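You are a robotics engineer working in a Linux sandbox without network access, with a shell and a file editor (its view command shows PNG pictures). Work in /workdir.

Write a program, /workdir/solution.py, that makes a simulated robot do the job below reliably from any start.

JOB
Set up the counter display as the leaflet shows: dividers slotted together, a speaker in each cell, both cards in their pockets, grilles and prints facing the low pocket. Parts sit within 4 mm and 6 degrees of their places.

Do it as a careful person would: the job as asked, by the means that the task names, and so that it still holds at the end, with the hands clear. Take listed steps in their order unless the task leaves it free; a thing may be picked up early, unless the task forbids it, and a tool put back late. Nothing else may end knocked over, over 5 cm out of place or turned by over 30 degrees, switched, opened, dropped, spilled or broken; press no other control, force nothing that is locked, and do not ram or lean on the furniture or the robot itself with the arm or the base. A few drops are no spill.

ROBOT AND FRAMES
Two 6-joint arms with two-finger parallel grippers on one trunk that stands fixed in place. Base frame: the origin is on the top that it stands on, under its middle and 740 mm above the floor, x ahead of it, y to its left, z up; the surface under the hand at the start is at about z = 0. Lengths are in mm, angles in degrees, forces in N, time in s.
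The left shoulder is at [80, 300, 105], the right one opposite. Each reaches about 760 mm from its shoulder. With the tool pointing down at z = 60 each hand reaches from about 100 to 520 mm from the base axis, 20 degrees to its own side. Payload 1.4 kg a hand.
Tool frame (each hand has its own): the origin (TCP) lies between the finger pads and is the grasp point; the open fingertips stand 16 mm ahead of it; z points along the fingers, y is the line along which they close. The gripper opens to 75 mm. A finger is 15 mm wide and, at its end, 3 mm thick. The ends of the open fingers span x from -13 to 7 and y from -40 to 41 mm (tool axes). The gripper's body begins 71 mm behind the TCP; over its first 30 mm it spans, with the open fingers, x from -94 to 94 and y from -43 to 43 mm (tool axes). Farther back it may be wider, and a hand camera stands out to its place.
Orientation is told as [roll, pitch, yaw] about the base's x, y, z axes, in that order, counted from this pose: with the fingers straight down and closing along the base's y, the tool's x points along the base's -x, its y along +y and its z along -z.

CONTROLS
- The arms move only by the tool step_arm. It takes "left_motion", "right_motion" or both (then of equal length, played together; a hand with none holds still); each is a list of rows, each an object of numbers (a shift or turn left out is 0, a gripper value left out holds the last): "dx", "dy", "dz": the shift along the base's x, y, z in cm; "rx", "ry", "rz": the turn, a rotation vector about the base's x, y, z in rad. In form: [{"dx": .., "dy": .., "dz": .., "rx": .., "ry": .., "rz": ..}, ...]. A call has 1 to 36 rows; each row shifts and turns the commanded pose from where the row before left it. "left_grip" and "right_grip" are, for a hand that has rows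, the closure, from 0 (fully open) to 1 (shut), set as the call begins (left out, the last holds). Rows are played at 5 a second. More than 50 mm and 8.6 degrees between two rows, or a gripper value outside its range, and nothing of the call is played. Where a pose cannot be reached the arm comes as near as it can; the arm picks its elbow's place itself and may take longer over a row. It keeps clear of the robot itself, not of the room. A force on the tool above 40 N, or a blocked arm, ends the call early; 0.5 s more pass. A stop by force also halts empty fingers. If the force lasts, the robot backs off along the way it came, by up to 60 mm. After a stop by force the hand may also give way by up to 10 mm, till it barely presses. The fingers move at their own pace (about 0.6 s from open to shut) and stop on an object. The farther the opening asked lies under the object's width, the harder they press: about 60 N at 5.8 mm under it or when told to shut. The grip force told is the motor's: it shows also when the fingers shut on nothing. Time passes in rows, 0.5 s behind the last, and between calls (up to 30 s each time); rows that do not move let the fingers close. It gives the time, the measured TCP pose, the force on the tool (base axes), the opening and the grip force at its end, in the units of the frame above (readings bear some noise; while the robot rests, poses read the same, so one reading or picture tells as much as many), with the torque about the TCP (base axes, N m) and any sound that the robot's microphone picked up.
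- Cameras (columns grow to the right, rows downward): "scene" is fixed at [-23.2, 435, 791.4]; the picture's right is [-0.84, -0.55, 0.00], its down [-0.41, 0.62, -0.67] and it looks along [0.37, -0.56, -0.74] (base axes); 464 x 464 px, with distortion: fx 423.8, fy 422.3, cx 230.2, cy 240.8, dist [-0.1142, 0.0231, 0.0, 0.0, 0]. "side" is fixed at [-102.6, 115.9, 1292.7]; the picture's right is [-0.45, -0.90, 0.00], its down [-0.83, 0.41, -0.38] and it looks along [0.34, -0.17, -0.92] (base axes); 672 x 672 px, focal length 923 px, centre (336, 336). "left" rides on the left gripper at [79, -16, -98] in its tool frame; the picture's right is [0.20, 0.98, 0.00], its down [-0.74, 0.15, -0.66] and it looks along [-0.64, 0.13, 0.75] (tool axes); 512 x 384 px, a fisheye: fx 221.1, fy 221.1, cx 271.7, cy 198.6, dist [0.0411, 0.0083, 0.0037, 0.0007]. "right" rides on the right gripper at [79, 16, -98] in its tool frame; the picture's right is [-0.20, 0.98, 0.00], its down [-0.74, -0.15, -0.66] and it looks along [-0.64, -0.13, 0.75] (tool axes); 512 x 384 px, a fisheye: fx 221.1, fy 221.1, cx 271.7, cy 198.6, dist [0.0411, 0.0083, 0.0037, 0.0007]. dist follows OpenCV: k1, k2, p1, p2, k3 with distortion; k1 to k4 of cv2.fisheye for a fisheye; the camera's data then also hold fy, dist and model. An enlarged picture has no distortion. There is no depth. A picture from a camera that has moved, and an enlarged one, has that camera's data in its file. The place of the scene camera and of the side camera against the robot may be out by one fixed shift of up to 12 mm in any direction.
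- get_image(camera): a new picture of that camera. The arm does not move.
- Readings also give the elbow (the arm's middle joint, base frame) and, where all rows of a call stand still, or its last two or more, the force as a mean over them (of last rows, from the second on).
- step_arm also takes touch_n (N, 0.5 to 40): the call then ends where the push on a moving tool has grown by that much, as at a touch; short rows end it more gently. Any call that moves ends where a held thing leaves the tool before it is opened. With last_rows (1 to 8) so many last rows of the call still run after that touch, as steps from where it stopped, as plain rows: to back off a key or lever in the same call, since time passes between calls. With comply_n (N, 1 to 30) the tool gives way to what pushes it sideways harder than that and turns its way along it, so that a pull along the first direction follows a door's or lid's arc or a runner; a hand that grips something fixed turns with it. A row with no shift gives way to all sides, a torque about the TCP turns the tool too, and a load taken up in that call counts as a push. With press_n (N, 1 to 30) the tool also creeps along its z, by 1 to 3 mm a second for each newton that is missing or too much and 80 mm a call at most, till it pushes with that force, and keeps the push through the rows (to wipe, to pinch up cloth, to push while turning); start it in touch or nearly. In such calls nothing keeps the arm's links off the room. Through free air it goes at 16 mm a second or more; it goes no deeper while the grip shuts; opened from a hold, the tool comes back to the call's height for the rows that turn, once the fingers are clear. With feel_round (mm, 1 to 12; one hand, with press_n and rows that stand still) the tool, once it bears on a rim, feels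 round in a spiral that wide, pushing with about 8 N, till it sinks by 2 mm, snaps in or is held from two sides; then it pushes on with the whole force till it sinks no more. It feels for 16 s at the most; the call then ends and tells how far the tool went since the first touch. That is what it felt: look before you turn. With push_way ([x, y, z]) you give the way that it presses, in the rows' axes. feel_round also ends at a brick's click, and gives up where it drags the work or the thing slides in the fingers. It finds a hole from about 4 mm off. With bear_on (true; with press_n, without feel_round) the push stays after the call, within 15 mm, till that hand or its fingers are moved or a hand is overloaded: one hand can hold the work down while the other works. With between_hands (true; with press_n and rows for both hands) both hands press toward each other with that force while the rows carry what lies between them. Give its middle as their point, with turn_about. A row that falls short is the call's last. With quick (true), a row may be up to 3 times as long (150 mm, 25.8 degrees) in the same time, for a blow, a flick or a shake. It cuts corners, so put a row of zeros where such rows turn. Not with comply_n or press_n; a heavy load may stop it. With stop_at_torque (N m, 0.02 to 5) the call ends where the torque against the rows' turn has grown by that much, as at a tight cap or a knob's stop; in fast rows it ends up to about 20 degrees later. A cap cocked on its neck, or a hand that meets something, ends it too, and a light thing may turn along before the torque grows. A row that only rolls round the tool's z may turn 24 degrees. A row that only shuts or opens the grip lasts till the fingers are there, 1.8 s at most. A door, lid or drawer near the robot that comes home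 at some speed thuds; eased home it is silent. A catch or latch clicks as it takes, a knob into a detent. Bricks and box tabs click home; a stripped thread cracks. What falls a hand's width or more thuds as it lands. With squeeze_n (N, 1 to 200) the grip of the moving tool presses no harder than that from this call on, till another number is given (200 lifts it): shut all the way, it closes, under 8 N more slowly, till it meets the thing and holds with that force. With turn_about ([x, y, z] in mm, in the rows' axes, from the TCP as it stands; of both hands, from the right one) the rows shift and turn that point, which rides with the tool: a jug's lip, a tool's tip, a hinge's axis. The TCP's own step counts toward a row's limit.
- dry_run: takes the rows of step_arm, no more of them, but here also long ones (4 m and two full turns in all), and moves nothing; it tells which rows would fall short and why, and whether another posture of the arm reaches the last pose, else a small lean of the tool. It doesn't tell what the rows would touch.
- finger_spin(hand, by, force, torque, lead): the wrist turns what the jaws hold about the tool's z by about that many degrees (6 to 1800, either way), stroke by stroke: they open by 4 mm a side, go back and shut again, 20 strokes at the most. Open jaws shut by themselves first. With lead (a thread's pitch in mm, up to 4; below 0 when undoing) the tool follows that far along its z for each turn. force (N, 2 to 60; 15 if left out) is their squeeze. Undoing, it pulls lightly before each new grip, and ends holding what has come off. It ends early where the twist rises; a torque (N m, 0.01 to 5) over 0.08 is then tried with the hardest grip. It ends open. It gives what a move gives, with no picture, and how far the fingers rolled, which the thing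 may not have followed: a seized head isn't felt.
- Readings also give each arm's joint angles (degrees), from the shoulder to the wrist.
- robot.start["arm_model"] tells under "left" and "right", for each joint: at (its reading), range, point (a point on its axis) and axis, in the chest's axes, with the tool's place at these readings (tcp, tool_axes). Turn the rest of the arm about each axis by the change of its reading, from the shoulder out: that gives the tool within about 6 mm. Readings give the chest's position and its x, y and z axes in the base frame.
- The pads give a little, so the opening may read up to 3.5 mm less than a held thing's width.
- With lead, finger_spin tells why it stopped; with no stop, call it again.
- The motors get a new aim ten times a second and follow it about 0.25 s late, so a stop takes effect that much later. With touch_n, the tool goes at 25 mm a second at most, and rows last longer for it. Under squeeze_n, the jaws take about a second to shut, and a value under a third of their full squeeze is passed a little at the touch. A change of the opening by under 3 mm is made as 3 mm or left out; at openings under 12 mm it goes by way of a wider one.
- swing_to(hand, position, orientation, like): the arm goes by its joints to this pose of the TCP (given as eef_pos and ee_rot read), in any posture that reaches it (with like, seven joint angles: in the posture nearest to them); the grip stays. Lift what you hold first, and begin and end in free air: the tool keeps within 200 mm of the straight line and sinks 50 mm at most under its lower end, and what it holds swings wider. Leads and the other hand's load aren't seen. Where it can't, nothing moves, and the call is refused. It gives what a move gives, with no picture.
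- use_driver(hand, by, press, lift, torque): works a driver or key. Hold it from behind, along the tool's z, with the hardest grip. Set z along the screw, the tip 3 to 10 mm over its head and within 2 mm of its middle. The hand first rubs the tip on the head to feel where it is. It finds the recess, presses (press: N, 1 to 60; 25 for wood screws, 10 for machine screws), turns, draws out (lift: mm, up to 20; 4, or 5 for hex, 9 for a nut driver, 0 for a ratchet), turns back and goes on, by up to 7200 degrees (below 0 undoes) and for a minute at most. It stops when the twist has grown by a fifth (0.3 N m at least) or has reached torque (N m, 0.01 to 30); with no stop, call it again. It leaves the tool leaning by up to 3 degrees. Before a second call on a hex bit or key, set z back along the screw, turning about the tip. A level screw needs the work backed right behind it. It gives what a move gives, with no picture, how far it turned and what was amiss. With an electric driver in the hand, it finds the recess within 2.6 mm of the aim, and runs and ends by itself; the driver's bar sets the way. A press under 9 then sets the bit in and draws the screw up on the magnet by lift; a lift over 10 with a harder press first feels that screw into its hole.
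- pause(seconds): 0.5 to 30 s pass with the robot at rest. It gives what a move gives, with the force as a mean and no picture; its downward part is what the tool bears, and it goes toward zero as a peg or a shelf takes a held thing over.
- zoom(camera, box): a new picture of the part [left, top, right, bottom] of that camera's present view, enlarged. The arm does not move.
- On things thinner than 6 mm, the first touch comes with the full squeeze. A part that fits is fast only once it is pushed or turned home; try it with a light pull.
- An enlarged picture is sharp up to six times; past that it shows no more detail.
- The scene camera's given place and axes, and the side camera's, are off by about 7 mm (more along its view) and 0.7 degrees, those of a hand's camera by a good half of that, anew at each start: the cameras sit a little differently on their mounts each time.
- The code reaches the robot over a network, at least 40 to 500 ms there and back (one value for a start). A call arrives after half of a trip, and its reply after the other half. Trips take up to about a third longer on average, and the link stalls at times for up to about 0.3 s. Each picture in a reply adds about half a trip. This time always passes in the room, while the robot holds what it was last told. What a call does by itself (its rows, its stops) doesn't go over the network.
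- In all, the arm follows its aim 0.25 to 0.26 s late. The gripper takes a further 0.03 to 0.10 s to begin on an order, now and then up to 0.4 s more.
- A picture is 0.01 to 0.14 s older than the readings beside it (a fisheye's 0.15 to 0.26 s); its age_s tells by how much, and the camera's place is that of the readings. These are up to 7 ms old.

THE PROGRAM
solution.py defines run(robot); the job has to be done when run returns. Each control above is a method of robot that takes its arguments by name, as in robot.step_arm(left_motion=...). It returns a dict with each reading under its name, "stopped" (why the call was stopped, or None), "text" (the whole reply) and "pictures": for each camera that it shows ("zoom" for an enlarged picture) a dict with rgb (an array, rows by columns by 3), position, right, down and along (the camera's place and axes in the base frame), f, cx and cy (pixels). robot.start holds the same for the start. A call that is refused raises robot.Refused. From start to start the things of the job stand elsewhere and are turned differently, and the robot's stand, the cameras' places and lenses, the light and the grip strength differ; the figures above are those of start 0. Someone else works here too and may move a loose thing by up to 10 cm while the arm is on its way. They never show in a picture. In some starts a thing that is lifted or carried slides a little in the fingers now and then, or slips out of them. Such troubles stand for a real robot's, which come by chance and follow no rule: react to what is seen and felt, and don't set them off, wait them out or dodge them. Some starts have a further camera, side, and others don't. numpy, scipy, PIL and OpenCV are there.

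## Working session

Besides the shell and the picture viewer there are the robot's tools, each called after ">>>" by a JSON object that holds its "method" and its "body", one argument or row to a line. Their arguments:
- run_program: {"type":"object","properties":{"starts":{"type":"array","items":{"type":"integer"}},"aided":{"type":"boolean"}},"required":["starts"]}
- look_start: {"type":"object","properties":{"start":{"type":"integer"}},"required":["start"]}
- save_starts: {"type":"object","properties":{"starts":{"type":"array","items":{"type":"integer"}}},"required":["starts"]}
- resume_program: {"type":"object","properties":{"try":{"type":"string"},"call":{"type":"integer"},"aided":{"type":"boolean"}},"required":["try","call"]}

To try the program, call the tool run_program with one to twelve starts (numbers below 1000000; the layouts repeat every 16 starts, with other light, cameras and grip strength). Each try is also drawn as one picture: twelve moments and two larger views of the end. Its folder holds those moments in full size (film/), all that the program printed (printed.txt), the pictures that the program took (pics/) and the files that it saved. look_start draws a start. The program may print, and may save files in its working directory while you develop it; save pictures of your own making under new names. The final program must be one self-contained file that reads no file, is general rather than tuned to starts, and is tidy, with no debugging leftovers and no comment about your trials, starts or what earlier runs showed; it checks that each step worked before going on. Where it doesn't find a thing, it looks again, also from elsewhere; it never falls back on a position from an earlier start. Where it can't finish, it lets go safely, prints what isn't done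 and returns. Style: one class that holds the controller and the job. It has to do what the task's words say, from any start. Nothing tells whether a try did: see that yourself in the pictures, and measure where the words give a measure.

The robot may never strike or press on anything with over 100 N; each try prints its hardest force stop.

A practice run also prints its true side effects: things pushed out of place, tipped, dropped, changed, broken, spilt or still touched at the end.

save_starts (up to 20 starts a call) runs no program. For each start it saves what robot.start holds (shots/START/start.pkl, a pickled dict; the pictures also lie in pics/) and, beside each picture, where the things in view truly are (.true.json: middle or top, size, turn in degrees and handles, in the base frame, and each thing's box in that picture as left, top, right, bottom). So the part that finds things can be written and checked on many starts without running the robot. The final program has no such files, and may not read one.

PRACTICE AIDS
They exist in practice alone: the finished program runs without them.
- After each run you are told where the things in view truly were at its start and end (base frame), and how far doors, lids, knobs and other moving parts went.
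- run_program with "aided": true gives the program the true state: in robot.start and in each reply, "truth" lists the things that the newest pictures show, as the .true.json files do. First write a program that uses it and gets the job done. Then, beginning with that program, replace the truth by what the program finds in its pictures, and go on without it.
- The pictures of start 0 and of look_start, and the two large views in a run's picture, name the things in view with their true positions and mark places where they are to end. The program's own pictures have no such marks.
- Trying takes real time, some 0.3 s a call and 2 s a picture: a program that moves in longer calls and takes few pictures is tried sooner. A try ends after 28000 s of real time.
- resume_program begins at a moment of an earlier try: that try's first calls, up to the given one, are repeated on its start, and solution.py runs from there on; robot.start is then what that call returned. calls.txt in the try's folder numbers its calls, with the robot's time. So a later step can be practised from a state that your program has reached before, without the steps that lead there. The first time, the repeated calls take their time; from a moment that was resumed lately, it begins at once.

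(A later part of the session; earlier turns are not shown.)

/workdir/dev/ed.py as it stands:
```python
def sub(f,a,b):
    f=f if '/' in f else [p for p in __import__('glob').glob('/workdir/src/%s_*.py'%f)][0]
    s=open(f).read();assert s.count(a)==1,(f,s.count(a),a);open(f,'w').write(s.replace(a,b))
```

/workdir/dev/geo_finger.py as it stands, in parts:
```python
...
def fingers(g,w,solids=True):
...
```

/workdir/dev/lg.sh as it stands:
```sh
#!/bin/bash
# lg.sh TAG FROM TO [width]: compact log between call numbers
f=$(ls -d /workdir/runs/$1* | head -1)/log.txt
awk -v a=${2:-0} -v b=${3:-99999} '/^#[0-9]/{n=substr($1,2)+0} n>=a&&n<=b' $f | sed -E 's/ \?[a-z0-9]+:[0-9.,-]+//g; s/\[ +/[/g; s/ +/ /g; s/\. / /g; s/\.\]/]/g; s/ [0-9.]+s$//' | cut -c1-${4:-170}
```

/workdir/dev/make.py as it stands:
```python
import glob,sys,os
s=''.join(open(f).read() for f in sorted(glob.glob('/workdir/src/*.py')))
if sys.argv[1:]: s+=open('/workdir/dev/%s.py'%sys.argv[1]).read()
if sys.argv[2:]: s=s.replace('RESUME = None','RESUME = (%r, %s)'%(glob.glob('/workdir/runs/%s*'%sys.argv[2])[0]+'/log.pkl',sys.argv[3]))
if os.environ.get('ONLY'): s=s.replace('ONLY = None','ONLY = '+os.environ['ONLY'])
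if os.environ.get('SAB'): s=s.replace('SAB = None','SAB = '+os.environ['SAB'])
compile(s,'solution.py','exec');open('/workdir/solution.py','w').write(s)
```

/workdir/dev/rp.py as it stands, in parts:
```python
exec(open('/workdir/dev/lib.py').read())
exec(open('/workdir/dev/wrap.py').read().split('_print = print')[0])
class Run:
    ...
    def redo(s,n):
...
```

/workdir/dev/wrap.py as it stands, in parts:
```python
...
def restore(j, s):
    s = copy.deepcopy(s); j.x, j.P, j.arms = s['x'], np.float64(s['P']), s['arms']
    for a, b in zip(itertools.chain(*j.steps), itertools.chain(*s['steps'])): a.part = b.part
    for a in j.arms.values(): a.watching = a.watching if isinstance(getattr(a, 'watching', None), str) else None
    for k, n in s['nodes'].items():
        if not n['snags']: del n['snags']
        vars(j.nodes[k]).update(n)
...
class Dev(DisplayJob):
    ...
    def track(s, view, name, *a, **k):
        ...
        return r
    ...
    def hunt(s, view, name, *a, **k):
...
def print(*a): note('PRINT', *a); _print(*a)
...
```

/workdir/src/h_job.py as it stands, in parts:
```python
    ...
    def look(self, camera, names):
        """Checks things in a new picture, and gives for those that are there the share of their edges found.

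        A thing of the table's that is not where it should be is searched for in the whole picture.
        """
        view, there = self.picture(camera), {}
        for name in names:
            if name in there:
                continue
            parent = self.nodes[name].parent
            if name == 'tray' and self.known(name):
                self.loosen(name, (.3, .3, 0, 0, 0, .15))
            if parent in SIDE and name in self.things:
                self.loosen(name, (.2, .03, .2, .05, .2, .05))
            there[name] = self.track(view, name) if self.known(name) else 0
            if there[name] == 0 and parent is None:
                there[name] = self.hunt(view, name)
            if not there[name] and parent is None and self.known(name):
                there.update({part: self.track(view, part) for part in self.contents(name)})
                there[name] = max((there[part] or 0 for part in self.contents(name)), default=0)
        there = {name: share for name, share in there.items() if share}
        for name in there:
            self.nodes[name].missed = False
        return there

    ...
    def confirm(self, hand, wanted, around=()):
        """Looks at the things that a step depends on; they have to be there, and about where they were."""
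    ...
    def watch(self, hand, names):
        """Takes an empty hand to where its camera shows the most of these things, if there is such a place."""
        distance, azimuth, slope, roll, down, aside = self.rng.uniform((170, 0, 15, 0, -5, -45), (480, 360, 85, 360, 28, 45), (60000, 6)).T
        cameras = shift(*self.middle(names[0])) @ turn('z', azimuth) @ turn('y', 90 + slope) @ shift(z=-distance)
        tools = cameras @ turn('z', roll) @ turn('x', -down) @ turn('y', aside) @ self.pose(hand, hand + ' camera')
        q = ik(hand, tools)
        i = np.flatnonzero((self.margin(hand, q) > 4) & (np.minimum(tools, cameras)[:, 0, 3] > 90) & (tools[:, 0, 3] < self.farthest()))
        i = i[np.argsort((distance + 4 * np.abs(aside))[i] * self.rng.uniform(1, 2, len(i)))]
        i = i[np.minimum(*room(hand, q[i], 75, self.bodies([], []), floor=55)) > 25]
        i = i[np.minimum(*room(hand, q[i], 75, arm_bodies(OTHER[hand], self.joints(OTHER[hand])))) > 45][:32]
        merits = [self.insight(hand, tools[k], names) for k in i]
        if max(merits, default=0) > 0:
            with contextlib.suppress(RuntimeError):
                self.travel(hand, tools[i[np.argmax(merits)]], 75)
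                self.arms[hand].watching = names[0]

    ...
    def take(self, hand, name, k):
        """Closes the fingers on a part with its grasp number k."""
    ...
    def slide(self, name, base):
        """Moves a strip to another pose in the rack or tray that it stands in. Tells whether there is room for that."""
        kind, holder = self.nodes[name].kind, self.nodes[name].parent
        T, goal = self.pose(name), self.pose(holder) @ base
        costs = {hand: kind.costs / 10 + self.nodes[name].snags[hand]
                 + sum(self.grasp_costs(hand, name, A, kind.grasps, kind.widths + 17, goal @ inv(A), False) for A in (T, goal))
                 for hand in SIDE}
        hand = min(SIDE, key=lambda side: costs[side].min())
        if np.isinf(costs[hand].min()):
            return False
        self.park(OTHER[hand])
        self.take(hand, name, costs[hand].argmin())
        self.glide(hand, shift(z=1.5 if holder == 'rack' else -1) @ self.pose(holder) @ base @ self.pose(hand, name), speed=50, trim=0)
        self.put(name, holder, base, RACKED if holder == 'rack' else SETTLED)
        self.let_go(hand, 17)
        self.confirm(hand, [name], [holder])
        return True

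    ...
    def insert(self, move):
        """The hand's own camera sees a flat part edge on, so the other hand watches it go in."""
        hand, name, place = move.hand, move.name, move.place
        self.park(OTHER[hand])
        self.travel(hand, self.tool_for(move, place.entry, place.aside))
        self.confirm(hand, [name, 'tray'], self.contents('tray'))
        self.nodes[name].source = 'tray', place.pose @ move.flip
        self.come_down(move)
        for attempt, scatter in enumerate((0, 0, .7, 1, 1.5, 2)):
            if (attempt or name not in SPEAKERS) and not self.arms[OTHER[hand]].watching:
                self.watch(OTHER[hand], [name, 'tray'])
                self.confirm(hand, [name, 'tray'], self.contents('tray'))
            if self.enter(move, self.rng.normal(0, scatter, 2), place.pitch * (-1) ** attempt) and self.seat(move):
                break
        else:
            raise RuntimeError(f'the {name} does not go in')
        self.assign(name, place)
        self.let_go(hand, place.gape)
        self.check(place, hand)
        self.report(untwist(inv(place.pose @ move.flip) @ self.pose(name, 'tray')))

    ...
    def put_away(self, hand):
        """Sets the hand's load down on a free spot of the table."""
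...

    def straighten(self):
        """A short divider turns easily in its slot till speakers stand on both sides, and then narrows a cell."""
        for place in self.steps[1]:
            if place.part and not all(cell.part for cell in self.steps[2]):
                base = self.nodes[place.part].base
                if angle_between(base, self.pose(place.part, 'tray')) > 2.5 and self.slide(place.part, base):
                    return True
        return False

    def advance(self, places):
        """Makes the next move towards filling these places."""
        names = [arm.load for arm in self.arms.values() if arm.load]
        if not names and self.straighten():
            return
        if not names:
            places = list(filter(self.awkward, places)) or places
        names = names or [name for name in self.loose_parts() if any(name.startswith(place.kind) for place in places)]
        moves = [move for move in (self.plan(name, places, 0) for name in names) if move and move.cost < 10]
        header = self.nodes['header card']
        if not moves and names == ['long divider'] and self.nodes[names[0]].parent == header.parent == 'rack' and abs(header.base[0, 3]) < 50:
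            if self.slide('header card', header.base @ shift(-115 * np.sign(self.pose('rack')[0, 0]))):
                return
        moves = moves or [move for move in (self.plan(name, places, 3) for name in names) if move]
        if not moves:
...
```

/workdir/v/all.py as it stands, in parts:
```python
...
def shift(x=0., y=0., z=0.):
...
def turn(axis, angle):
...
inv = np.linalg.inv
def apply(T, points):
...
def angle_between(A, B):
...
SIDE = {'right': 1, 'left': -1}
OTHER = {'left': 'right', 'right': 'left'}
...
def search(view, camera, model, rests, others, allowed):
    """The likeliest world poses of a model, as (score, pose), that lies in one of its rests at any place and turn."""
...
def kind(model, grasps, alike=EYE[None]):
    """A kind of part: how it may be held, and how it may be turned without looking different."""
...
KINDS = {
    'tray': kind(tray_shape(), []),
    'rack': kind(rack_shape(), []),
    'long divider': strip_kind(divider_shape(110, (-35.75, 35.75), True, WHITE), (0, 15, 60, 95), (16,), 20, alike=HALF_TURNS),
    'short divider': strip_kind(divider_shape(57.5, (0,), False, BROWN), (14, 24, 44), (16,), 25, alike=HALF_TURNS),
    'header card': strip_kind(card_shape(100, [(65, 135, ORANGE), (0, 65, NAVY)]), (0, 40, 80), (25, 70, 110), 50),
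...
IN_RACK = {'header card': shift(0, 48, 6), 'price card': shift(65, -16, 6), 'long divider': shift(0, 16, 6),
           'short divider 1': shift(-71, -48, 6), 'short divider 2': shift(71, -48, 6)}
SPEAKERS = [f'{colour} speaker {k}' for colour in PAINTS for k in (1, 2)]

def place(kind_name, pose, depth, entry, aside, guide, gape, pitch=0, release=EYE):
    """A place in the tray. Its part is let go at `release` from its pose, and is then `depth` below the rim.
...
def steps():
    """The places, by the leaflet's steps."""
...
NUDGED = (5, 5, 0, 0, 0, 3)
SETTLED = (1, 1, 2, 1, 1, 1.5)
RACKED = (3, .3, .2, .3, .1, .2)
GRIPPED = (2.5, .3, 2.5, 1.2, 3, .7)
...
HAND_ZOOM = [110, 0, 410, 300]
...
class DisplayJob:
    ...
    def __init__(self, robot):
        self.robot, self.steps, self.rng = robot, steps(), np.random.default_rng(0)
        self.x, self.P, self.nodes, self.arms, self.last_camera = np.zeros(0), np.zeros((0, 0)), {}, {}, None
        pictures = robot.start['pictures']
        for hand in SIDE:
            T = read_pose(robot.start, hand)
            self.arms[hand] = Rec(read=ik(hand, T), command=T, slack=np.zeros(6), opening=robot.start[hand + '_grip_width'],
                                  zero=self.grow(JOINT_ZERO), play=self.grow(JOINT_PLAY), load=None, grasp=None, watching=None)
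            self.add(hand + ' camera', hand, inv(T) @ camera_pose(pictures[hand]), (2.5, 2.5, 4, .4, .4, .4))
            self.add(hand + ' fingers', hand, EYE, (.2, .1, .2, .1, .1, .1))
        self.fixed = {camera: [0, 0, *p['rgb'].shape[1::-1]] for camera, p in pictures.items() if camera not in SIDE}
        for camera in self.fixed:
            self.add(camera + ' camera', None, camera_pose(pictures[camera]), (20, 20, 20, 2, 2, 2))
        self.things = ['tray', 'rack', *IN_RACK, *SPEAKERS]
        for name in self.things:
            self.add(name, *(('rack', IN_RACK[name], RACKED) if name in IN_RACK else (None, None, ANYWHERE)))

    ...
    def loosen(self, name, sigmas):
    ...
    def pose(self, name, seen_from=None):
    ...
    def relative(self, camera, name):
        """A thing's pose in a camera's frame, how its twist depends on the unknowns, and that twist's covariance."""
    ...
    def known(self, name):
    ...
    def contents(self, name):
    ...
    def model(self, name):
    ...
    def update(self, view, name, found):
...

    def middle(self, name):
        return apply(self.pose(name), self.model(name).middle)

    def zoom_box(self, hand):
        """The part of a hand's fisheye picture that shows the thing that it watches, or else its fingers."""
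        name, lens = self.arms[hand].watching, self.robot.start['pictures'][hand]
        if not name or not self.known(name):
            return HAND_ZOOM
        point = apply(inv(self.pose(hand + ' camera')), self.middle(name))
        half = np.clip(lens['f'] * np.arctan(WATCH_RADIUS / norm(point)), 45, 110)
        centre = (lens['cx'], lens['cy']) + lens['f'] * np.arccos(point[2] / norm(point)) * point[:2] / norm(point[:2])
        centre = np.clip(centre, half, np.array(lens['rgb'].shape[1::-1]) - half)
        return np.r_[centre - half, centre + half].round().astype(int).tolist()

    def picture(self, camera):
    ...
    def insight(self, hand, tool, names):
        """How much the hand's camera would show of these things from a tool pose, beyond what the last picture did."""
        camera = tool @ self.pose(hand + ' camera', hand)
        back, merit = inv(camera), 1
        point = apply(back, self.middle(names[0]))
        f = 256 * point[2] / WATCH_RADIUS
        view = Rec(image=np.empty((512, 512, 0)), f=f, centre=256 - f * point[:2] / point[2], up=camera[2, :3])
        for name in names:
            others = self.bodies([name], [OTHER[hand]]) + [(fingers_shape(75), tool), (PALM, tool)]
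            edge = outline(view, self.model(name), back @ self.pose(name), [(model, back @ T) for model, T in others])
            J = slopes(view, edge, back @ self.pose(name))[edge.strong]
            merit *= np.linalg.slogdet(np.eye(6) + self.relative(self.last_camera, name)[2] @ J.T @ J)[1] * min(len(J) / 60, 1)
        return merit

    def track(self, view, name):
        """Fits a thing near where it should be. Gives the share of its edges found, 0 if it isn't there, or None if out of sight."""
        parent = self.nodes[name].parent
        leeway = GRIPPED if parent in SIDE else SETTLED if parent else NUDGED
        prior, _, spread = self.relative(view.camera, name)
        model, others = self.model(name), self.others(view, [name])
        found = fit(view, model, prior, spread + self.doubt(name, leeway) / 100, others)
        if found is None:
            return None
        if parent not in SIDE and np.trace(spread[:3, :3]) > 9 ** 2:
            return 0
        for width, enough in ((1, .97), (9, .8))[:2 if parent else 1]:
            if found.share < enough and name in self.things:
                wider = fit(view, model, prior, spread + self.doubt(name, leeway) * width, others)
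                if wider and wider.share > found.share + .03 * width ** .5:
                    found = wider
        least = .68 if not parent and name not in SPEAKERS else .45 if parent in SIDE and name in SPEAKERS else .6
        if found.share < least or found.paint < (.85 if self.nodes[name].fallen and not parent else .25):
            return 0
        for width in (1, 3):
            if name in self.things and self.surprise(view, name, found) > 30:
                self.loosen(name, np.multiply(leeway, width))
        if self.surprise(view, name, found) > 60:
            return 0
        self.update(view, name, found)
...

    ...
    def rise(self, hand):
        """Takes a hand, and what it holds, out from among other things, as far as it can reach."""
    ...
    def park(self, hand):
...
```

View /workdir/v/a.png

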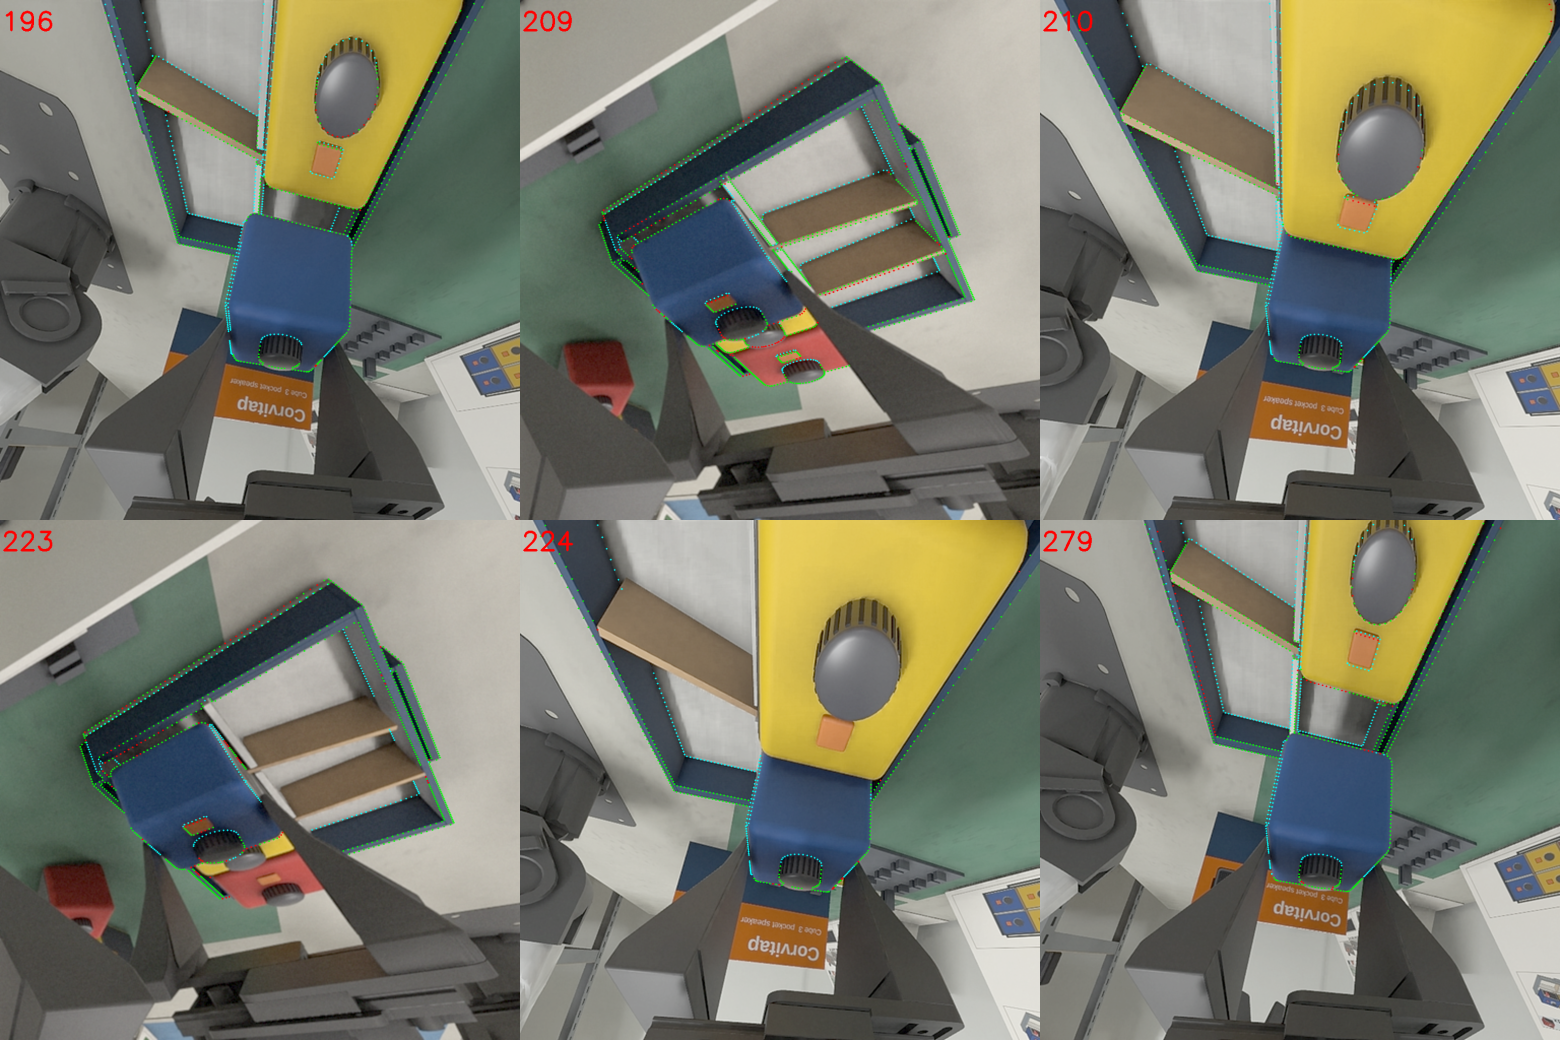

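```bash
cd /workdir && dev/lg.sh 030_start102 300 420 130 | grep -vE "^#[0-9]+ (l|r) to .*\] $" | awk 'NR<=75 || /PRINT|plan|watch/' | cut -c1-120; echo; dev/lg.sh 030_start104 312 332 150
```

```text
#301 look left tra:72.7,47.8/43 hea:95.7,95.7/454
#302 look right tra:51.7,87.9/39(15) hea:86.7,86.7/538
 feet x -1.3 y -1.8 0.5 z 42.7..51.6
#304 look left tra:67.8,74.6/43(29) hea:98.7/450
#305 look right tra:69.9,77.9/29 hea:88.6,88.6/524
 feet x -1.1 y -1.1 -0.5 z 40.7..47.7
#307 look left tra:73.7,77.8/44(86) hea:95.7,95.7/442
#308 look right !tra:8.9/25 red1:32.3,38.3,85.8/50(136) red2:31.1,40.2,90.7/52(117) yel1:44.6,58.9,91.9/57(78) yel2:41.7
 feet x -2.8 y -3.9 -0.1 z 42.0..49.3
#309 r to [223 -181 168] miss [-0.1 -1.2 4 ] 0.7 F [1 1 4] contact
 feet x -2.9 y 0.0 0.6 z 35.5..45.6
#310 r to [222 -179 166] miss [0.8 0.5 1.1] 0.3 F [-2 0 -1] contact
#311 look left !tra:48.8,59.8/56 lon:72.9,52.9,74.9/40 red1:95.8,95.8/99 yel1:72.6,70.6,71.6/100 !yel2:47.-5,43.-5,43.-5
#312 look right !tra:53.9,53.9/94 !sho2:10.7/21 red1:84.8,85.8/96 red2:92.7,91.7/65 yel1:88.9,88.9/83 yel2:92.9,93.9/71 
 feet x -0.8 y 0.1 0.2 z 35.2..42.5
#313 r to [223 -179 165] miss [0.7 -0.9 6.9] 1.1 F [-3 0 6] contact
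 feet x -0.1 y -0.5 -0.0 z 35.3..40.7
#314 r to [223 -179 165] miss [3.5 -0.3 5.6] 1.4 F [-1 -0 3] contact
#315 look left tra:53.7,70.8/64 hea:96.7,96.7/454
#316 look right tra:55.8,68.9/64 hea:97.6,94.6/432
 feet x 1.7 y -1.8 -0.7 z 35.5..40.0
#318 look left tra:61.8,71.9/76(66) hea:97.7,98.7/444
#319 look right !tra:17.9,35.7/47 !sho2:0.7/20 red1:37.7,85.8/79(33) red2:87.7,91.7/60(17) yel1:95.9,98.9/55(40) yel2:98
 feet x -0.5 y -0.8 -0.5 z 40.2..48.4
#321 look left tra:70.8,68.9/94 hea:97.8/496(17)
#322 look right tra:78.9,78.9/40(18) hea:95.8,95.8/479
 feet x 2.6 y -3.6 -2.2 z 43.9..51.1
#324 look left !tra:53.9,48.9/106 !lon:42.9/33 red1:91.9,89.9/107(18) yel1:71.7,71.8,69.7/96 !yel2:62.-2,61.-2,63.-2/60 
#325 look right !tra:52.8,55.8/82 !sho2:18.7/22 red1:80.8,80.8,80.8/94 red2:92.8,92.8/63 yel1:93.9,93.9/88 yel2:97.9/70 
 feet x 0.3 y 1.5 0.9 z 41.9..50.0
#326 r to [228 -180 166] miss [-0.8 -0.1 2.2] 0.2 F [2 0 3] contact
 feet x 2.0 y -0.2 -0.0 z 35.0..42.4
#327 r to [230 -181 165] miss [0.3 -0.4 0.5] 0.2 F [-1 1 -0] contact
#328 look left !tra:34.6,40.8/100 lon:63.8,74.9,84.9/43(46) red1:97.8,96.8/88 yel1:70.9,69.9,71.9/103 yel2:64.8,47.8,67.
#329 look right !tra:58.9,59.9/67 !sho2:5.7/21 red1:82.8,81.8/99 red2:94.7,94.7/67 yel1:90.9,87.9/87 yel2:100.9/69 blu1:
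 feet x 0.9 y 1.0 0.9 z 33.5..42.0
#330 r to [227 -181 164] miss [-2.5 -1.5 5.6] 0.5 F [0 -1 5] contact
 feet x -0.7 y 0.8 0.7 z 35.8..37.4
#331 r to [232 -179 164] miss [0.3 -0.1 4.6] 0.4 F [-2 -0 1] contact
#332 look left !tra:55.7,64.8/40 lon:72.9,74.9,88.7/39 red1:94.8,94.9/87 yel1:71.8,73.8,75.8/102 !yel2:44.0,46.0,49.0/39
#333 look right !tra:49.9,44.9/76 !sho2:22.7/23 red1:84.8,84.8/97 red2:95.8,95.8/65 yel1:93.9,93.9/85 yel2:99.9/69 blu1:
 feet x -5.5 y -0.9 -0.8 z 36.1..37.8
#335 look left !tra:37.7,44.9/152 lon:72.9,97.9/50 red1:94.9,94.9/87 yel1:80.7,72.7,74.7/98 !yel2:45.-3,46.-3,45.-4/40 b
#336 look right !tra:40.9,42.9/55 !sho2:5.7/22 red1:84.8,84.8/99 red2:95.8,95.8/65 yel1:91.9,92.9/81 yel2:96.9,97.9/69 b
 feet x -2.1 y 0.4 1.4 z 43.1..51.1
#338 look left !tra:32.7,37.8/103 lon:79.9,94.9/43 red1:94.8,94.8/87 yel1:74.8,73.8,76.8/98 !yel2:42.-2,43.-2,43.-2/36 b
#339 look right !tra:46.9,52.9/79 !sho2:21.7,14.7,30.7/24 red1:84.8,85.8/95 red2:97.8,97.8/64 yel1:95.9,92.9/77 yel2:100
 feet x -1.9 y -0.0 -0.1 z 41.2..48.9
#340 r to [222 -179 168] miss [-0.9 0.2 5.2] 0.7 F [0 1 5] contact
 feet x -1.4 y -1.6 -1.5 z 37.2..46.3
#341 r to [222 -180 165] miss [-0.9 0.6 1.3] 0.4 F [-2 0 -1] contact
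#342 look left !tra:50.6,47.8/103 lon:94.9,94.9/35 red1:94.8,94.8/87 yel1:74.6,73.6,74.6/98 !yel2:40.-5,43.-5,46.-5/35 b
#343 look right !tra:64.9,64.9/73 !sho2:5.7/22 red1:85.8,85.8/96 red2:100.8/62 yel1:85.9,88.9/80 yel2:95.9,94.9/62 blu1:
 feet x 0.0 y -0.1 -0.3 z 35.5..41.5
#344 r to [222 -180 164] miss [0.3 -0.5 6.4] 1.3 F [-2 -1 5] contact
 feet x 0.2 y -1.4 -0.8 z 34.7..40.3
#345 r to [222 -178 164] miss [3 1.8 5.4] 1.6 F [-2 -1 2] contact
#346 look left !tra:59.7,60.6/54 lon:91.9,94.7/35 red1:93.8,94.8/87 yel1:68.7,69.7,68.7/98 !yel2:43.-5,43.-5,47.-5/35 bl
#347 look right !tra:43.9,55.9/51 !sho2:5.7/22 red1:86.8,85.8/97 red2:98.8/62 yel1:91.9,92.9/77 yel2:98.9/62 blu1:95.9,9
 feet x 0.0 y -2.2 -0.3 z 35.2..39.8
#349 look left !tra:46.6,56.8/112 lon:92.9,97.9/36 red1:94.9,94.9/87 yel1:73.6,71.6,73.6/97 !yel2:44.-5,44.-5,41.-5/39 b
#350 look right tra:76.9,59.9/50 hea:84.7,84.7/544
 feet x 4.7 y -0.9 -0.6 z 40.7..50.4
#352 look left !tra:28.7,41.8/138 lon:94.9,95.9/35 red1:94.9,92.9/87 yel1:70.7,71.7,72.7/98 !yel2:46.-3,46.-3,51.-3/41 b
#353 look right !tra:33.9,56.8/69 !sho2:4.7/23 red1:81.8,82.8/97 red2:97.8,95.8/61 yel1:95.9,96.9/85 yel2:97.9/69 blu1:9
 feet x 0.6 y 0.5 0.8 z 44.3..51.1
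#354 r to [228 -182 165] miss [-0.5 -1.1 1.9] 0.6 F [0 3 3] contact
 feet x 1.4 y 1.4 1.0 z 34.5..42.3
#355 look left !tra:65.6,27.6/109 lon:91.9,97.9/35 red1:94.9,94.9/85 yel1:69.6,71.6,71.6/98 !yel2:42.-5,44.-5,42.-5/40 b
#356 look right !tra:47.9,52.9/77 !sho2:5.7/22 red1:83.8,82.8/100 red2:98.8/62 yel1:90.9,90.9/83 yel2:99.9/70 blu1:88.9,
 feet x 1.3 y 1.4 0.8 z 34.4..42.0
#357 r to [229 -181 163] miss [-0.6 -1.4 5.7] 0.6 F [1 -0 6] contact
 feet x -3.1 y 0.5 0.4 z 36.2..37.2
#358 r to [229 -180 163] miss [0.3 -1.3 4.6] 0.7 F [-5 -1 3] contact
#359 look left !tra:44.6,50.8/84 lon:91.9,80.9/65 red1:94.8,93.8/90 yel1:69.9,69.9,74.9/102 !yel2:41.8,48.8,59.8/37 blu1
PRINT Trouble: the header card does not go in.
plan header card ('4.2', 'right', 186, 'direct')
 watch left header card
plan price card ('0.4', 'right', 139, 'direct')

#312 l to [195 -100 125] miss [0.8 -1.8 -3.4] 0.3 F [1 -6 2] contact
#313 look right lon:47.7,65.9,63.9/47(24) red1:95.9,100.9/22 red2:89.9,90.8/104 yel1:91.7,91.7/54 yel2:88.7,87.7/103 blu1:100.9/52 blu2:89.9,88.9/104 
#314 look left tra:81.9,80.9/221 hea:86.6,88.6/179
 feet x -1.7 y 0.5 1.5 z 30.3..37.8
#315 l to [196 -100 117] miss [-0.7 -0.1 -2.5] 0.7 F [1 -4 1] contact
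 feet x 1.2 y 0.6 1.1 z 25.9..29.9
#316 look right lon:39.7,70.8,68.5/46 red1:100.9/22 red2:86.9,87.9/105 yel1:91.7,94.7/47 yel2:88.8,89.8/103 blu1:100.9/58 blu2:89.9,89.9/102 hea:99.8/
#317 look left tra:81.9,71.9/222 hea:68.4,75.5,85.5/217(16)
 feet x 0.8 y 0.6 1.1 z 25.3..29.8
#318 l to [194 -99 88] miss [0 0.8 3.1] 0.2 F [0 -5 3] contact
#319 look right lon:85.7,87.7/105 red1:100.8/56 red2:74.9,75.9,75.8/108 yel1:97.7/70 yel2:75.7,74.7,74.7/110 blu1:95.9,93.9/73 blu2:77.9,77.9,77.9/103
#320 look left tra:76.9,76.9/261 hea:85.2,88.3/124
 feet x 0.8 y 0.5 0.7 z 1.2..1.4
#321 l grip 18.0 -> 18.1 0.1
#322 l to [171 -103 127] miss [-0.9 0.4 0 ] 0.1 F [0 10 -4] 
#323 look right hea:99.6/556 lon:93.9,96.9/106 red1:100.8/56 red2:70.9,72.9,78.9/108 yel1:97.7/69 yel2:85.7,88.7/110 blu1:96.9,96.9/73 blu2:80.9,80.9,
#324 look left tra:73.9,72.9/225 hea:90.3,91.3/498 red1:84.9,83.9/88 red2:54.9,64.9,67.9/109 yel1:98.8/64 yel2:84.9,84.9/67 blu1:95.7,98.7/39
 feet final [0.88 0.3 0.63 0.16 0.48 -0.11]
#324 STAGE
plan price card None
plan price card ('10.8', 'right', 213, 'stop')
PRINT Trouble: the left arm finds no free way.
#324 RECOVER
#325 l to [165 -104 138] miss [0 -0.6 0.3] 0.1 F [0 6 -2] 
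#325 STAGE
plan price card None
plan price card ('10.9', 'right', 63, 'stop')
#326 l to [266 375 244] miss [0.8 -0.8 1.9] 0.7 F [2 -1 3] 
#327 r to [338 -303 114] miss [-0.9 1.4 0.2] 0.3 F [3 -1 3] 
#328 look right rac:98.9/523 pri:96.9,98.9/199
#329 r to [346 -303 71] miss [-1.2 0.9 -2.5] 0.5 F [1 -1 2] 
#330 look right pri:98.9/204
#331 r to [352 -304 46] miss [-1.5 -0 -0.9] 0.7 F [-0 0 2] 
#332 r grip 0 -> 2.1 53.6
```

```bash
cd /workdir && export OMP_NUM_THREADS=1 && dev/lg.sh 030_start102 286 301 220; dev/lg.sh 030_start102 389 412 200 | grep -E "look|feet|watch"; rm -f v/a.png; python3 dev/rp.py 030_start102 3 520 298p 299p 335p 336p 396p 397p | cut -c1-200
```

```text
#286 r to [239 -385 172] miss [-0.5 -0.5 -1 ] 0.6 F [2 1 2] 
#287 look right rac:95.9,94.9/305 hea:97.7/658 pri:96.9,96.9/247
#288 r to [249 -384 146] miss [0.1 1.6 -0.7] 0.2 F [-1 -1 2] 
#289 look right hea:99.7/665
#290 r to [254 -384 130] miss [-0.4 0.8 -0.1] 0.4 F [-1 -2 1] 
#291 r grip 0 -> 2.1 50.7
#292 r to [256 -385 184] miss [0.9 -0.8 0.1] 0.2 F [-1 2 -3] 
#293 look right hea:98.8/495
#293 STAGE
plan header card ('0.1', 'right', 186, 'direct')
#294 r to [227 -192 185] miss [-1 -0.9 1.4] 0.1 F [0 -1 1] 
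#295 look right tra:75.6,75.6/149 hea:97.8/536 red1:100.8/52 red2:100.8/54 yel1:100.9/53 yel2:93.9,93.9/69 blu1:90.9,94.9/48 blu2:87.7,88.7/67
#296 r to [226 -179 174] miss [-1.6 0.2 0.4] 0.3 F [0 -1 2] 
#297 l to [333 -125 150] miss [-0.1 0.9 6.3] 0.7 F [-4 2 0] 
 watch left header card
#298 look left !tra:54.8,42.7/111 red1:94.9,94.9/90 yel1:74.7,72.7,72.7/97 !yel2:50.-3,50.-3,50.-3/44 blu1:80.8,87.8/92(27) blu2:95.8,100.8/63 hea:96.7,96.7/660
#299 look right !tra:56.3,48.3/57 red1:98.8/95 red2:97.8,95.8/65 yel1:100.9/55 yel2:96.9,94.9/70 blu1:90.9,94.9/59 blu2:92.7,89.7/66 hea:97.7/470
#300 r to [224 -178 174] miss [-0.5 -0.9 1.3] 0.5 F [1 0 2] 
#301 look left tra:72.7,47.8/43 hea:95.7,95.7/454
#389 look right !tra:39.3,37.3/93 !sho2:0.4/23 red1:25.4,86.7/96(40) red2:40.5,100.7/60(41) yel1:89.9,90.9/64(13) yel2:100.9/64 blu1:82.9,88.9/79 blu2:91.7,91.7/67 hea:96.6,96.6/467
 feet x -2.8 y -2.5 -2.6 z 36.9..42.2
#394 look right tra:76.6,75.6/169(30) hea:96.8,96.8/542 red1:53.8,100.8/59(65) red2:66.8,98.8/56(58) yel1:84.9,100.9/55(69) yel2:47.9,90.9/68(55) blu1:73.9,90.9/73(28) blu2:86.8,93.8/65(28)
 watch left header card
#397 look left tra:69.9,72.9/173(26) hea:91.7,92.7/477(21) red1:94.8,100.8/32 yel1:99.9/82(12) yel2:100.9/57(19) blu1:92.9,98.9/86(16) blu2:94.9,92.9/90
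#398 look right !tra:61.9,64.9/75 !sho2:5.7/21 red1:94.8,86.8/81(14) red2:100.8/61 yel1:92.9,95.9/84 yel2:96.9,96.9/72 blu1:85.9,88.9/73 blu2:90.7,89.7/67 hea:96.8,96.7/450
#400 look left !tra:54.9,58.9/240 red1:98.9/51 yel1:100.8/73 yel2:95.9,97.9/62 blu1:98.9/90 blu2:98.9/88 hea:95.8,96.8/602
#401 look right !sho2:0.7/22 red1:98.8/81 red2:100.8/61 yel1:86.9,87.9/66 yel2:90.9,92.9/63 blu1:90.9,93.9/80 blu2:92.7,95.7/64 hea:86.7,85.7/549
 feet x -1.5 y -1.8 -1.5 z 43.2..52.7
#403 look left !tra:52.9,62.9/212 red1:98.9/51 yel1:95.8,97.8/79 yel2:97.9,98.9/61 blu1:99.9/90 blu2:98.9/88 hea:94.7,95.7/554
#404 look right !tra:51.9,47.8/87 !sho2:24.9/21 red1:98.8/80 red2:100.8/61 yel1:83.9,81.9/64 yel2:89.9,90.9/63 blu1:90.9,94.9/82(16) blu2:91.7,90.7/64 hea:87.7,86.6/512
 feet x -0.8 y -0.8 0.2 z 41.0..48.0
#406 look left !tra:51.9,54.9/267 red1:96.9,94.9/51 yel1:100.9/80 yel2:96.9,97.9/57 blu1:95.9,94.9/79 blu2:95.9,93.9/88 hea:89.8,90.8/673
#407 look right tra:73.9,78.9/88(14) hea:87.8,87.8/534
 feet x -3.2 y -0.9 -1.3 z 43.2..52.3
 feet x -4.5 y -1.5 -2.0 z 33.4..43.6
#409 look left tra:63.9,92.9/30(66) hea:95.7,96.7/618
#410 look right !tra:50.4,26.3/70 red1:83.7,98.7/93(27) red2:100.8/62 yel1:81.9,87.9/85 yel2:90.9,90.9/68 blu1:87.9,95.9/71 blu2:88.7,93.7/65 hea:89.6,89.6/481
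 feet x -3.9 y 0.2 -1.1 z 33.7..44.2
 feet x 1.5 y -1.9 -1.6 z 30.1..32.6
#412 look left tra:87.9,88.9/45 hea:98.7/570Traceback (most recent call last):
  File "/workdir/dev/rp.py", line 29, in <module>
    ims.append(R.draw(int(n.rstrip('p')),None,not n.endswith('p'),4 if crop else 2,nm[crop[0]] if crop else None))
               ~~~~~~^^^^^^^^^^^^^^^^^^^^^^^^^^^^^^^^^^^^^^^^^^^^^^^^^^^^^^^^^^^^^^^^^^^^^^^^^^^^^^^^^^^^^^^^^^^^
  File "/workdir/dev/rp.py", line 15, in draw
    cam,nm=s.at(n)
           ~~~~^^^
  File "/workdir/dev/rp.py", line 11, in at
    s.n=n;_,cam,names,snap=s.snap[n];restore(s.j,snap);return cam,names
                           ~~~~~~^^^
KeyError: 396
```

View /workdir/v/a.png

```text
The path /workdir/v/a.png does not exist. Please provide a valid path.
```

```bash
cd /workdir && export OMP_NUM_THREADS=1 && rm -f v/a.png; python3 dev/rp.py 030_start102 3 520 298p 299p 335p 336p 400p 401p | cut -c1-200
```

```text
(no output)
```

View /workdir/v/a.png

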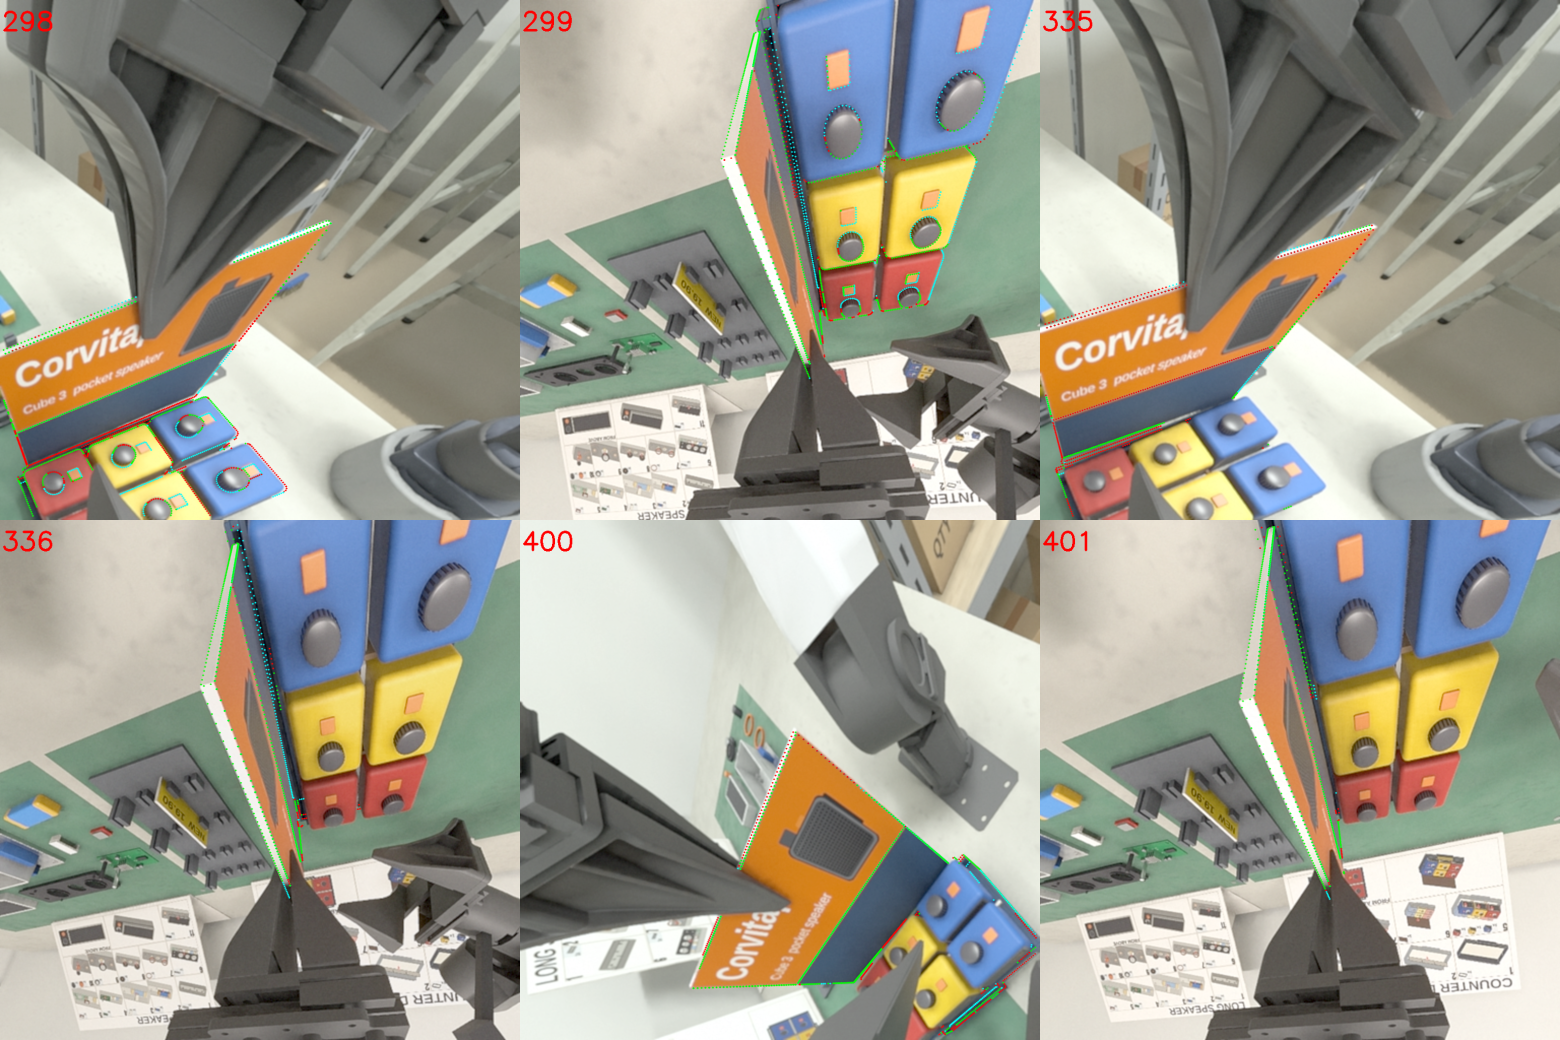

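```bash
cd /workdir && export OMP_NUM_THREADS=1 && python3 - <<'E'
import re,glob,numpy as np
R=[]
for f in glob.glob('runs/0[23]*/log.txt'):
    if not re.search(r'/(027|028|030)',f): continue
    for l in open(f):
        m=re.search(r' (!?)tra:([\d.,-]+)/(\d+)(?:\((\d+)\))?',l)
        if m: R.append((m[1]=='!',max(int(x.split('.')[0]) for x in m[2].split(',')),int(m[3]),int(m[4] or 0)))
R=np.array(R)
for a,b in ((20,50),(50,80),(80,120),(120,170),(170,250),(250,400),(400,2000)):
    r=R[(R[:,2]>=a)&(R[:,2]<b)]
    print(a,b,len(r),'rej %.2f'%r[:,0].mean(),'share pct',np.percentile(r[:,1],[5,25,50]),'surprise>30: %.2f'%(r[:,3]>30).mean(), 'of those share<80: %d/%d'%(((r[:,3]>30)&(r[:,1]<80)).sum(),(r[:,3]>30).sum()))
exec(open('dev/lib.py').read())
print({k:len(v.model.points) for k,v in KINDS.items()})
E
```

```text
20 50 91 rej 0.41 share pct [11. 43. 78.] surprise>30: 0.03 of those share<80: 2/3
50 80 148 rej 0.29 share pct [29.45 64.   87.  ] surprise>30: 0.01 of those share<80: 1/1
80 120 150 rej 0.15 share pct [49.45 78.   93.  ] surprise>30: 0.01 of those share<80: 0/1
120 170 202 rej 0.10 share pct [59.15 78.   91.  ] surprise>30: 0.01 of those share<80: 1/2
170 250 352 rej 0.03 share pct [72. 86. 94.] surprise>30: 0.00 of those share<80: 0/1
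250 400 544 rej 0.01 share pct [77. 88. 94.] surprise>30: 0.00 of those share<80: 0/2
400 2000 1500 rej 0.02 share pct [84. 91. 95.] surprise>30: 0.01 of those share<80: 0/12
{'tray': 3346, 'rack': 2152, 'long divider': 1024, 'short divider': 576, 'header card': 1552, 'price card': 512, 'red speaker': 2048, 'yellow speaker': 2048, 'blue speaker': 2048}
```

```bash
cd /workdir && export OMP_NUM_THREADS=1 && cp -r src /tmp/src_030 && python3 - <<'E'
import sys; sys.path.insert(0,'dev')
from ed import sub
# weak holder fits
sub('e','''        leeway = GRIPPED if parent in SIDE else SETTLED if parent else NUDGED
''','''        leeway = GRIPPED if parent in SIDE else NUDGED if not parent else SWIVELLED if name.startswith('short') else SETTLED
''')
sub('e','''RACKED = ''','''SWIVELLED = (1, 1, 2, 1, 1, 4)
RACKED = ''')
sub('e','''        least = .68 if not parent and name not in SPEAKERS else .45 if parent in SIDE and name in SPEAKERS else .6
''','''        least = max(.68, .95 - found.count / 750) if name in HOLDERS else .45 if parent in SIDE and name in SPEAKERS else .6
''')
sub('d','''SPEAKERS = [f''','''HOLDERS = ['tray', 'rack']
SPEAKERS = [f''')
sub('e',"self.things = ['tray', 'rack', *IN_RACK, *SPEAKERS]","self.things = [*HOLDERS, *IN_RACK, *SPEAKERS]")
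sub('h','''        A thing of the table's that is not where it should be is searched for in the whole picture.
''','''        A holder that hardly shows is told by what it holds. A thing on the table that is not where it should be is
        searched for in the whole picture.
''')
sub('h','''            if there[name] == 0 and parent is None:
                there[name] = self.hunt(view, name)
            if not there[name] and parent is None and self.known(name):
                there.update({part: self.track(view, part) for part in self.contents(name)})
                there[name] = max((there[part] or 0 for part in self.contents(name)), default=0)
''','''            if not there[name] and name in HOLDERS and self.known(name):
                self.loosen(name, np.divide(NUDGED, 5))
                there.update({part: self.track(view, part) for part in self.contents(name)})
                shares = [there[part] for part in self.contents(name) if there[part] is not None]
                there[name] = np.median(shares) if shares else there[name]
            if there[name] == 0 and parent is None:
                there[name] = self.hunt(view, name)
''')
# watching a group
sub('e','''    def middle(self, name):
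        return apply(self.pose(name), self.model(name).middle)
''','''    def middle(self, *names):
        return np.mean([apply(self.pose(name), self.model(name).middle) for name in names], 0)
''')
sub('e','''shows the thing that it watches, or else its fingers."""
        name, lens = self.arms[hand].watching, self.robot.start['pictures'][hand]
        if not name or not self.known(name):
            return HAND_ZOOM
        point = apply(inv(self.pose(hand + ' camera')), self.middle(name))''','''shows the things that it watches, or else its fingers."""
        names, lens = self.arms[hand].watching, self.robot.start['pictures'][hand]
        if not names or not all(map(self.known, names)):
            return HAND_ZOOM
        point = apply(inv(self.pose(hand + ' camera')), self.middle(*names))''')
sub('e',"point = apply(back, self.middle(names[0]))","point = apply(back, self.middle(*names))")
sub('e','''            merit *= np.linalg.slogdet(np.eye(6) + self.relative(self.last_camera, name)[2] @ J.T @ J)[1] * min(len(J) / 60, 1)
''','''            gain = np.linalg.slogdet(np.eye(6) + self.relative(self.last_camera, name)[2] @ J.T @ J)[1]
            merit *= gain * min(14 * len(J) / len(self.model(name).points), 1)
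''')
sub('h',"shift(*self.middle(names[0])) @ turn('z', azimuth)","shift(*self.middle(*names)) @ turn('z', azimuth)")
sub('h',"self.arms[hand].watching = names[0]","self.arms[hand].watching = names")
sub('/workdir/dev/wrap.py',"a.watching = a.watching if isinstance(getattr(a, 'watching', None), str) else None","a.watching = [a.watching] if isinstance(a.watching, str) else a.watching")
# askew dividers
sub('h','''        for attempt, scatter in enumerate((0, 0, .7, 1, 1.5, 2)):
            if (attempt or name not in SPEAKERS) and not self.arms[OTHER[hand]].watching:
                self.watch(OTHER[hand], [name, 'tray'])
                self.confirm(hand, [name, 'tray'], self.contents('tray'))
''','''        for attempt, scatter in enumerate((0, 0, .7, 1, 1.5, 2)):
            if attempt % 2 == (name in SPEAKERS):
                self.watch(OTHER[hand], [name, 'tray'])
                self.confirm(hand, [name, 'tray'], self.contents('tray'))
            if name in SPEAKERS and set(self.askew(3.5)) - set(askew):
                return self.rise(hand)
''')
sub('h','''        hand, name, place = move.hand, move.name, move.place
        self.park(OTHER[hand])
''','''        hand, name, place, askew = move.hand, move.name, move.place, self.askew(2.5)
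        self.park(OTHER[hand])
''')
s=open('src/h_job.py').read()
a=s.index('    def straighten(self):'); b=s.index('        if not names:\n            places = list(filter')
s=s[:a]+'''    def askew(self, limit):
        """A short divider turns easily in its slot till speakers stand on both sides, and then narrows a cell."""
        names = [place.part for place in self.steps[1] if place.part and not all(cell.part for cell in self.steps[2])]
        return [name for name in names if angle_between(self.nodes[name].base, self.pose(name, 'tray')) > limit]

    def advance(self, places):
        """Makes the next move towards filling these places."""
        names = [arm.load for arm in self.arms.values() if arm.load]
        if set(names) <= set(SPEAKERS) and any(self.slide(name, self.nodes[name].base) for name in self.askew(2.5)):
            return
'''+s[b:]
open('src/h_job.py','w').write(s)
sub('h','''        costs = {hand: kind.costs / 10 + self.nodes[name].snags[hand]
''','''        costs = {hand: kind.costs / 10 + self.nodes[name].snags[hand] + 6 * bool(self.arms[hand].load)
''')
sub('h','''            return False
        self.park(OTHER[hand])
        self.take(hand, name, costs[hand].argmin())''','''            return False
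        self.park(OTHER[hand])
        if self.arms[hand].load:
            self.put_away(hand)
        self.take(hand, name, costs[hand].argmin())''')
E
grep -n "things\[2:\]" src/*.py; python3 dev/make.py wrap; python3 - <<'E'
import sys;sys.argv=sys.argv[:1]
exec(open('/workdir/dev/rp.py').read())
R=Run('030_start101')
for n in (175,185,196): print(R.redo(n)[:220])
R=Run('030_start102')
for n in (298,301,302,304,305,307,318): print(R.redo(n)[:220])
E
```

```text
src/h_job.py:310:        return [name for name in self.things[2:] if self.known(name) and name not in placed]
#175 look right tra:93.8,94.8/287 lon:84.9/56 sho1:30.8,61.9,74.9/64(48) sho2:100.9/61 red1:99.9/127 yel1:33.9,91.8/99(152) 0.6s
#185 look right tra:88.9,88.9/323 lon:86.9,91.9/43 !sho1:22.8,25.9,46.9/73 sho2:100.9/61 red1:99.8/91 yel1:96.8,95.9/94 0.6s
#196 look left tra:92.8,92.8/230 lon:84.8,84.8/25 sho1:21.8,99.9/56(506) yel1:85.9,93.9/89 blu1:30.8,99.9/105(485) 0.6s
#298 look left !tra:54.8,42.7/111 red1:94.9,94.9/90 yel1:74.7,73.7,72.7/97 !yel2:52.-3,50.-3,50.-3/44 blu1:85.8,88.8/92(27) blu2:95.8,100.8/63 hea:97.7,96.7/663 1.1s
#301 look left !tra:72.7,47.8/43 red1:95.8,95.8/107 yel1:78.6,73.6,73.6/98 !yel2:44.-5,44.-5,49.-5/39 blu1:90.8,90.8/88 blu2:98.8/63 hea:95.7,95.7/452 0.9s
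#302 look right !tra:51.7,87.9/39 red1:100.8/91 red2:97.7,94.7/63 yel1:100.9/55 yel2:97.9/67 blu1:93.9,92.9/61 blu2:91.6,91.6/67 hea:95.7,96.7/460 0.9s
#304 look left !tra:67.8,74.6/43 red1:92.9,92.8/105 yel1:79.7,74.7,74.7/98 !yel2:43.-3,49.-3,49.-3/37 blu1:90.8,88.8/88 blu2:97.8,100.8/63 hea:97.7/454 0.8s
#305 look right !tra:69.9,77.9/29 red1:85.8,90.8/79 red2:92.7,91.7/64 yel1:99.9/77 yel2:97.9,97.9/61 blu1:84.9,90.9/58 blu2:92.7,91.7/66 hea:97.6,96.6/481 1.1s
#307 look left !tra:73.7,77.8/44 red1:96.9,94.8/89 yel1:77.8,72.8,72.8/97 !yel2:44.-2,49.-2,49.-2/39 blu1:87.8,90.8/90(19) blu2:98.8/63 hea:90.7,91.7/553 0.9s
#318 look left !tra:61.8,71.9/76 lon:67.7,74.7,84.7/21(13) red1:91.9,91.8/97(15) yel1:75.6,74.6,74.6/100(16) !yel2:44.-5,46.-5,46.-5/41 blu1:77.8,91.8/92 blu2:97.7,100.7/60 hea:95.7,97.7/538 1.2s
```

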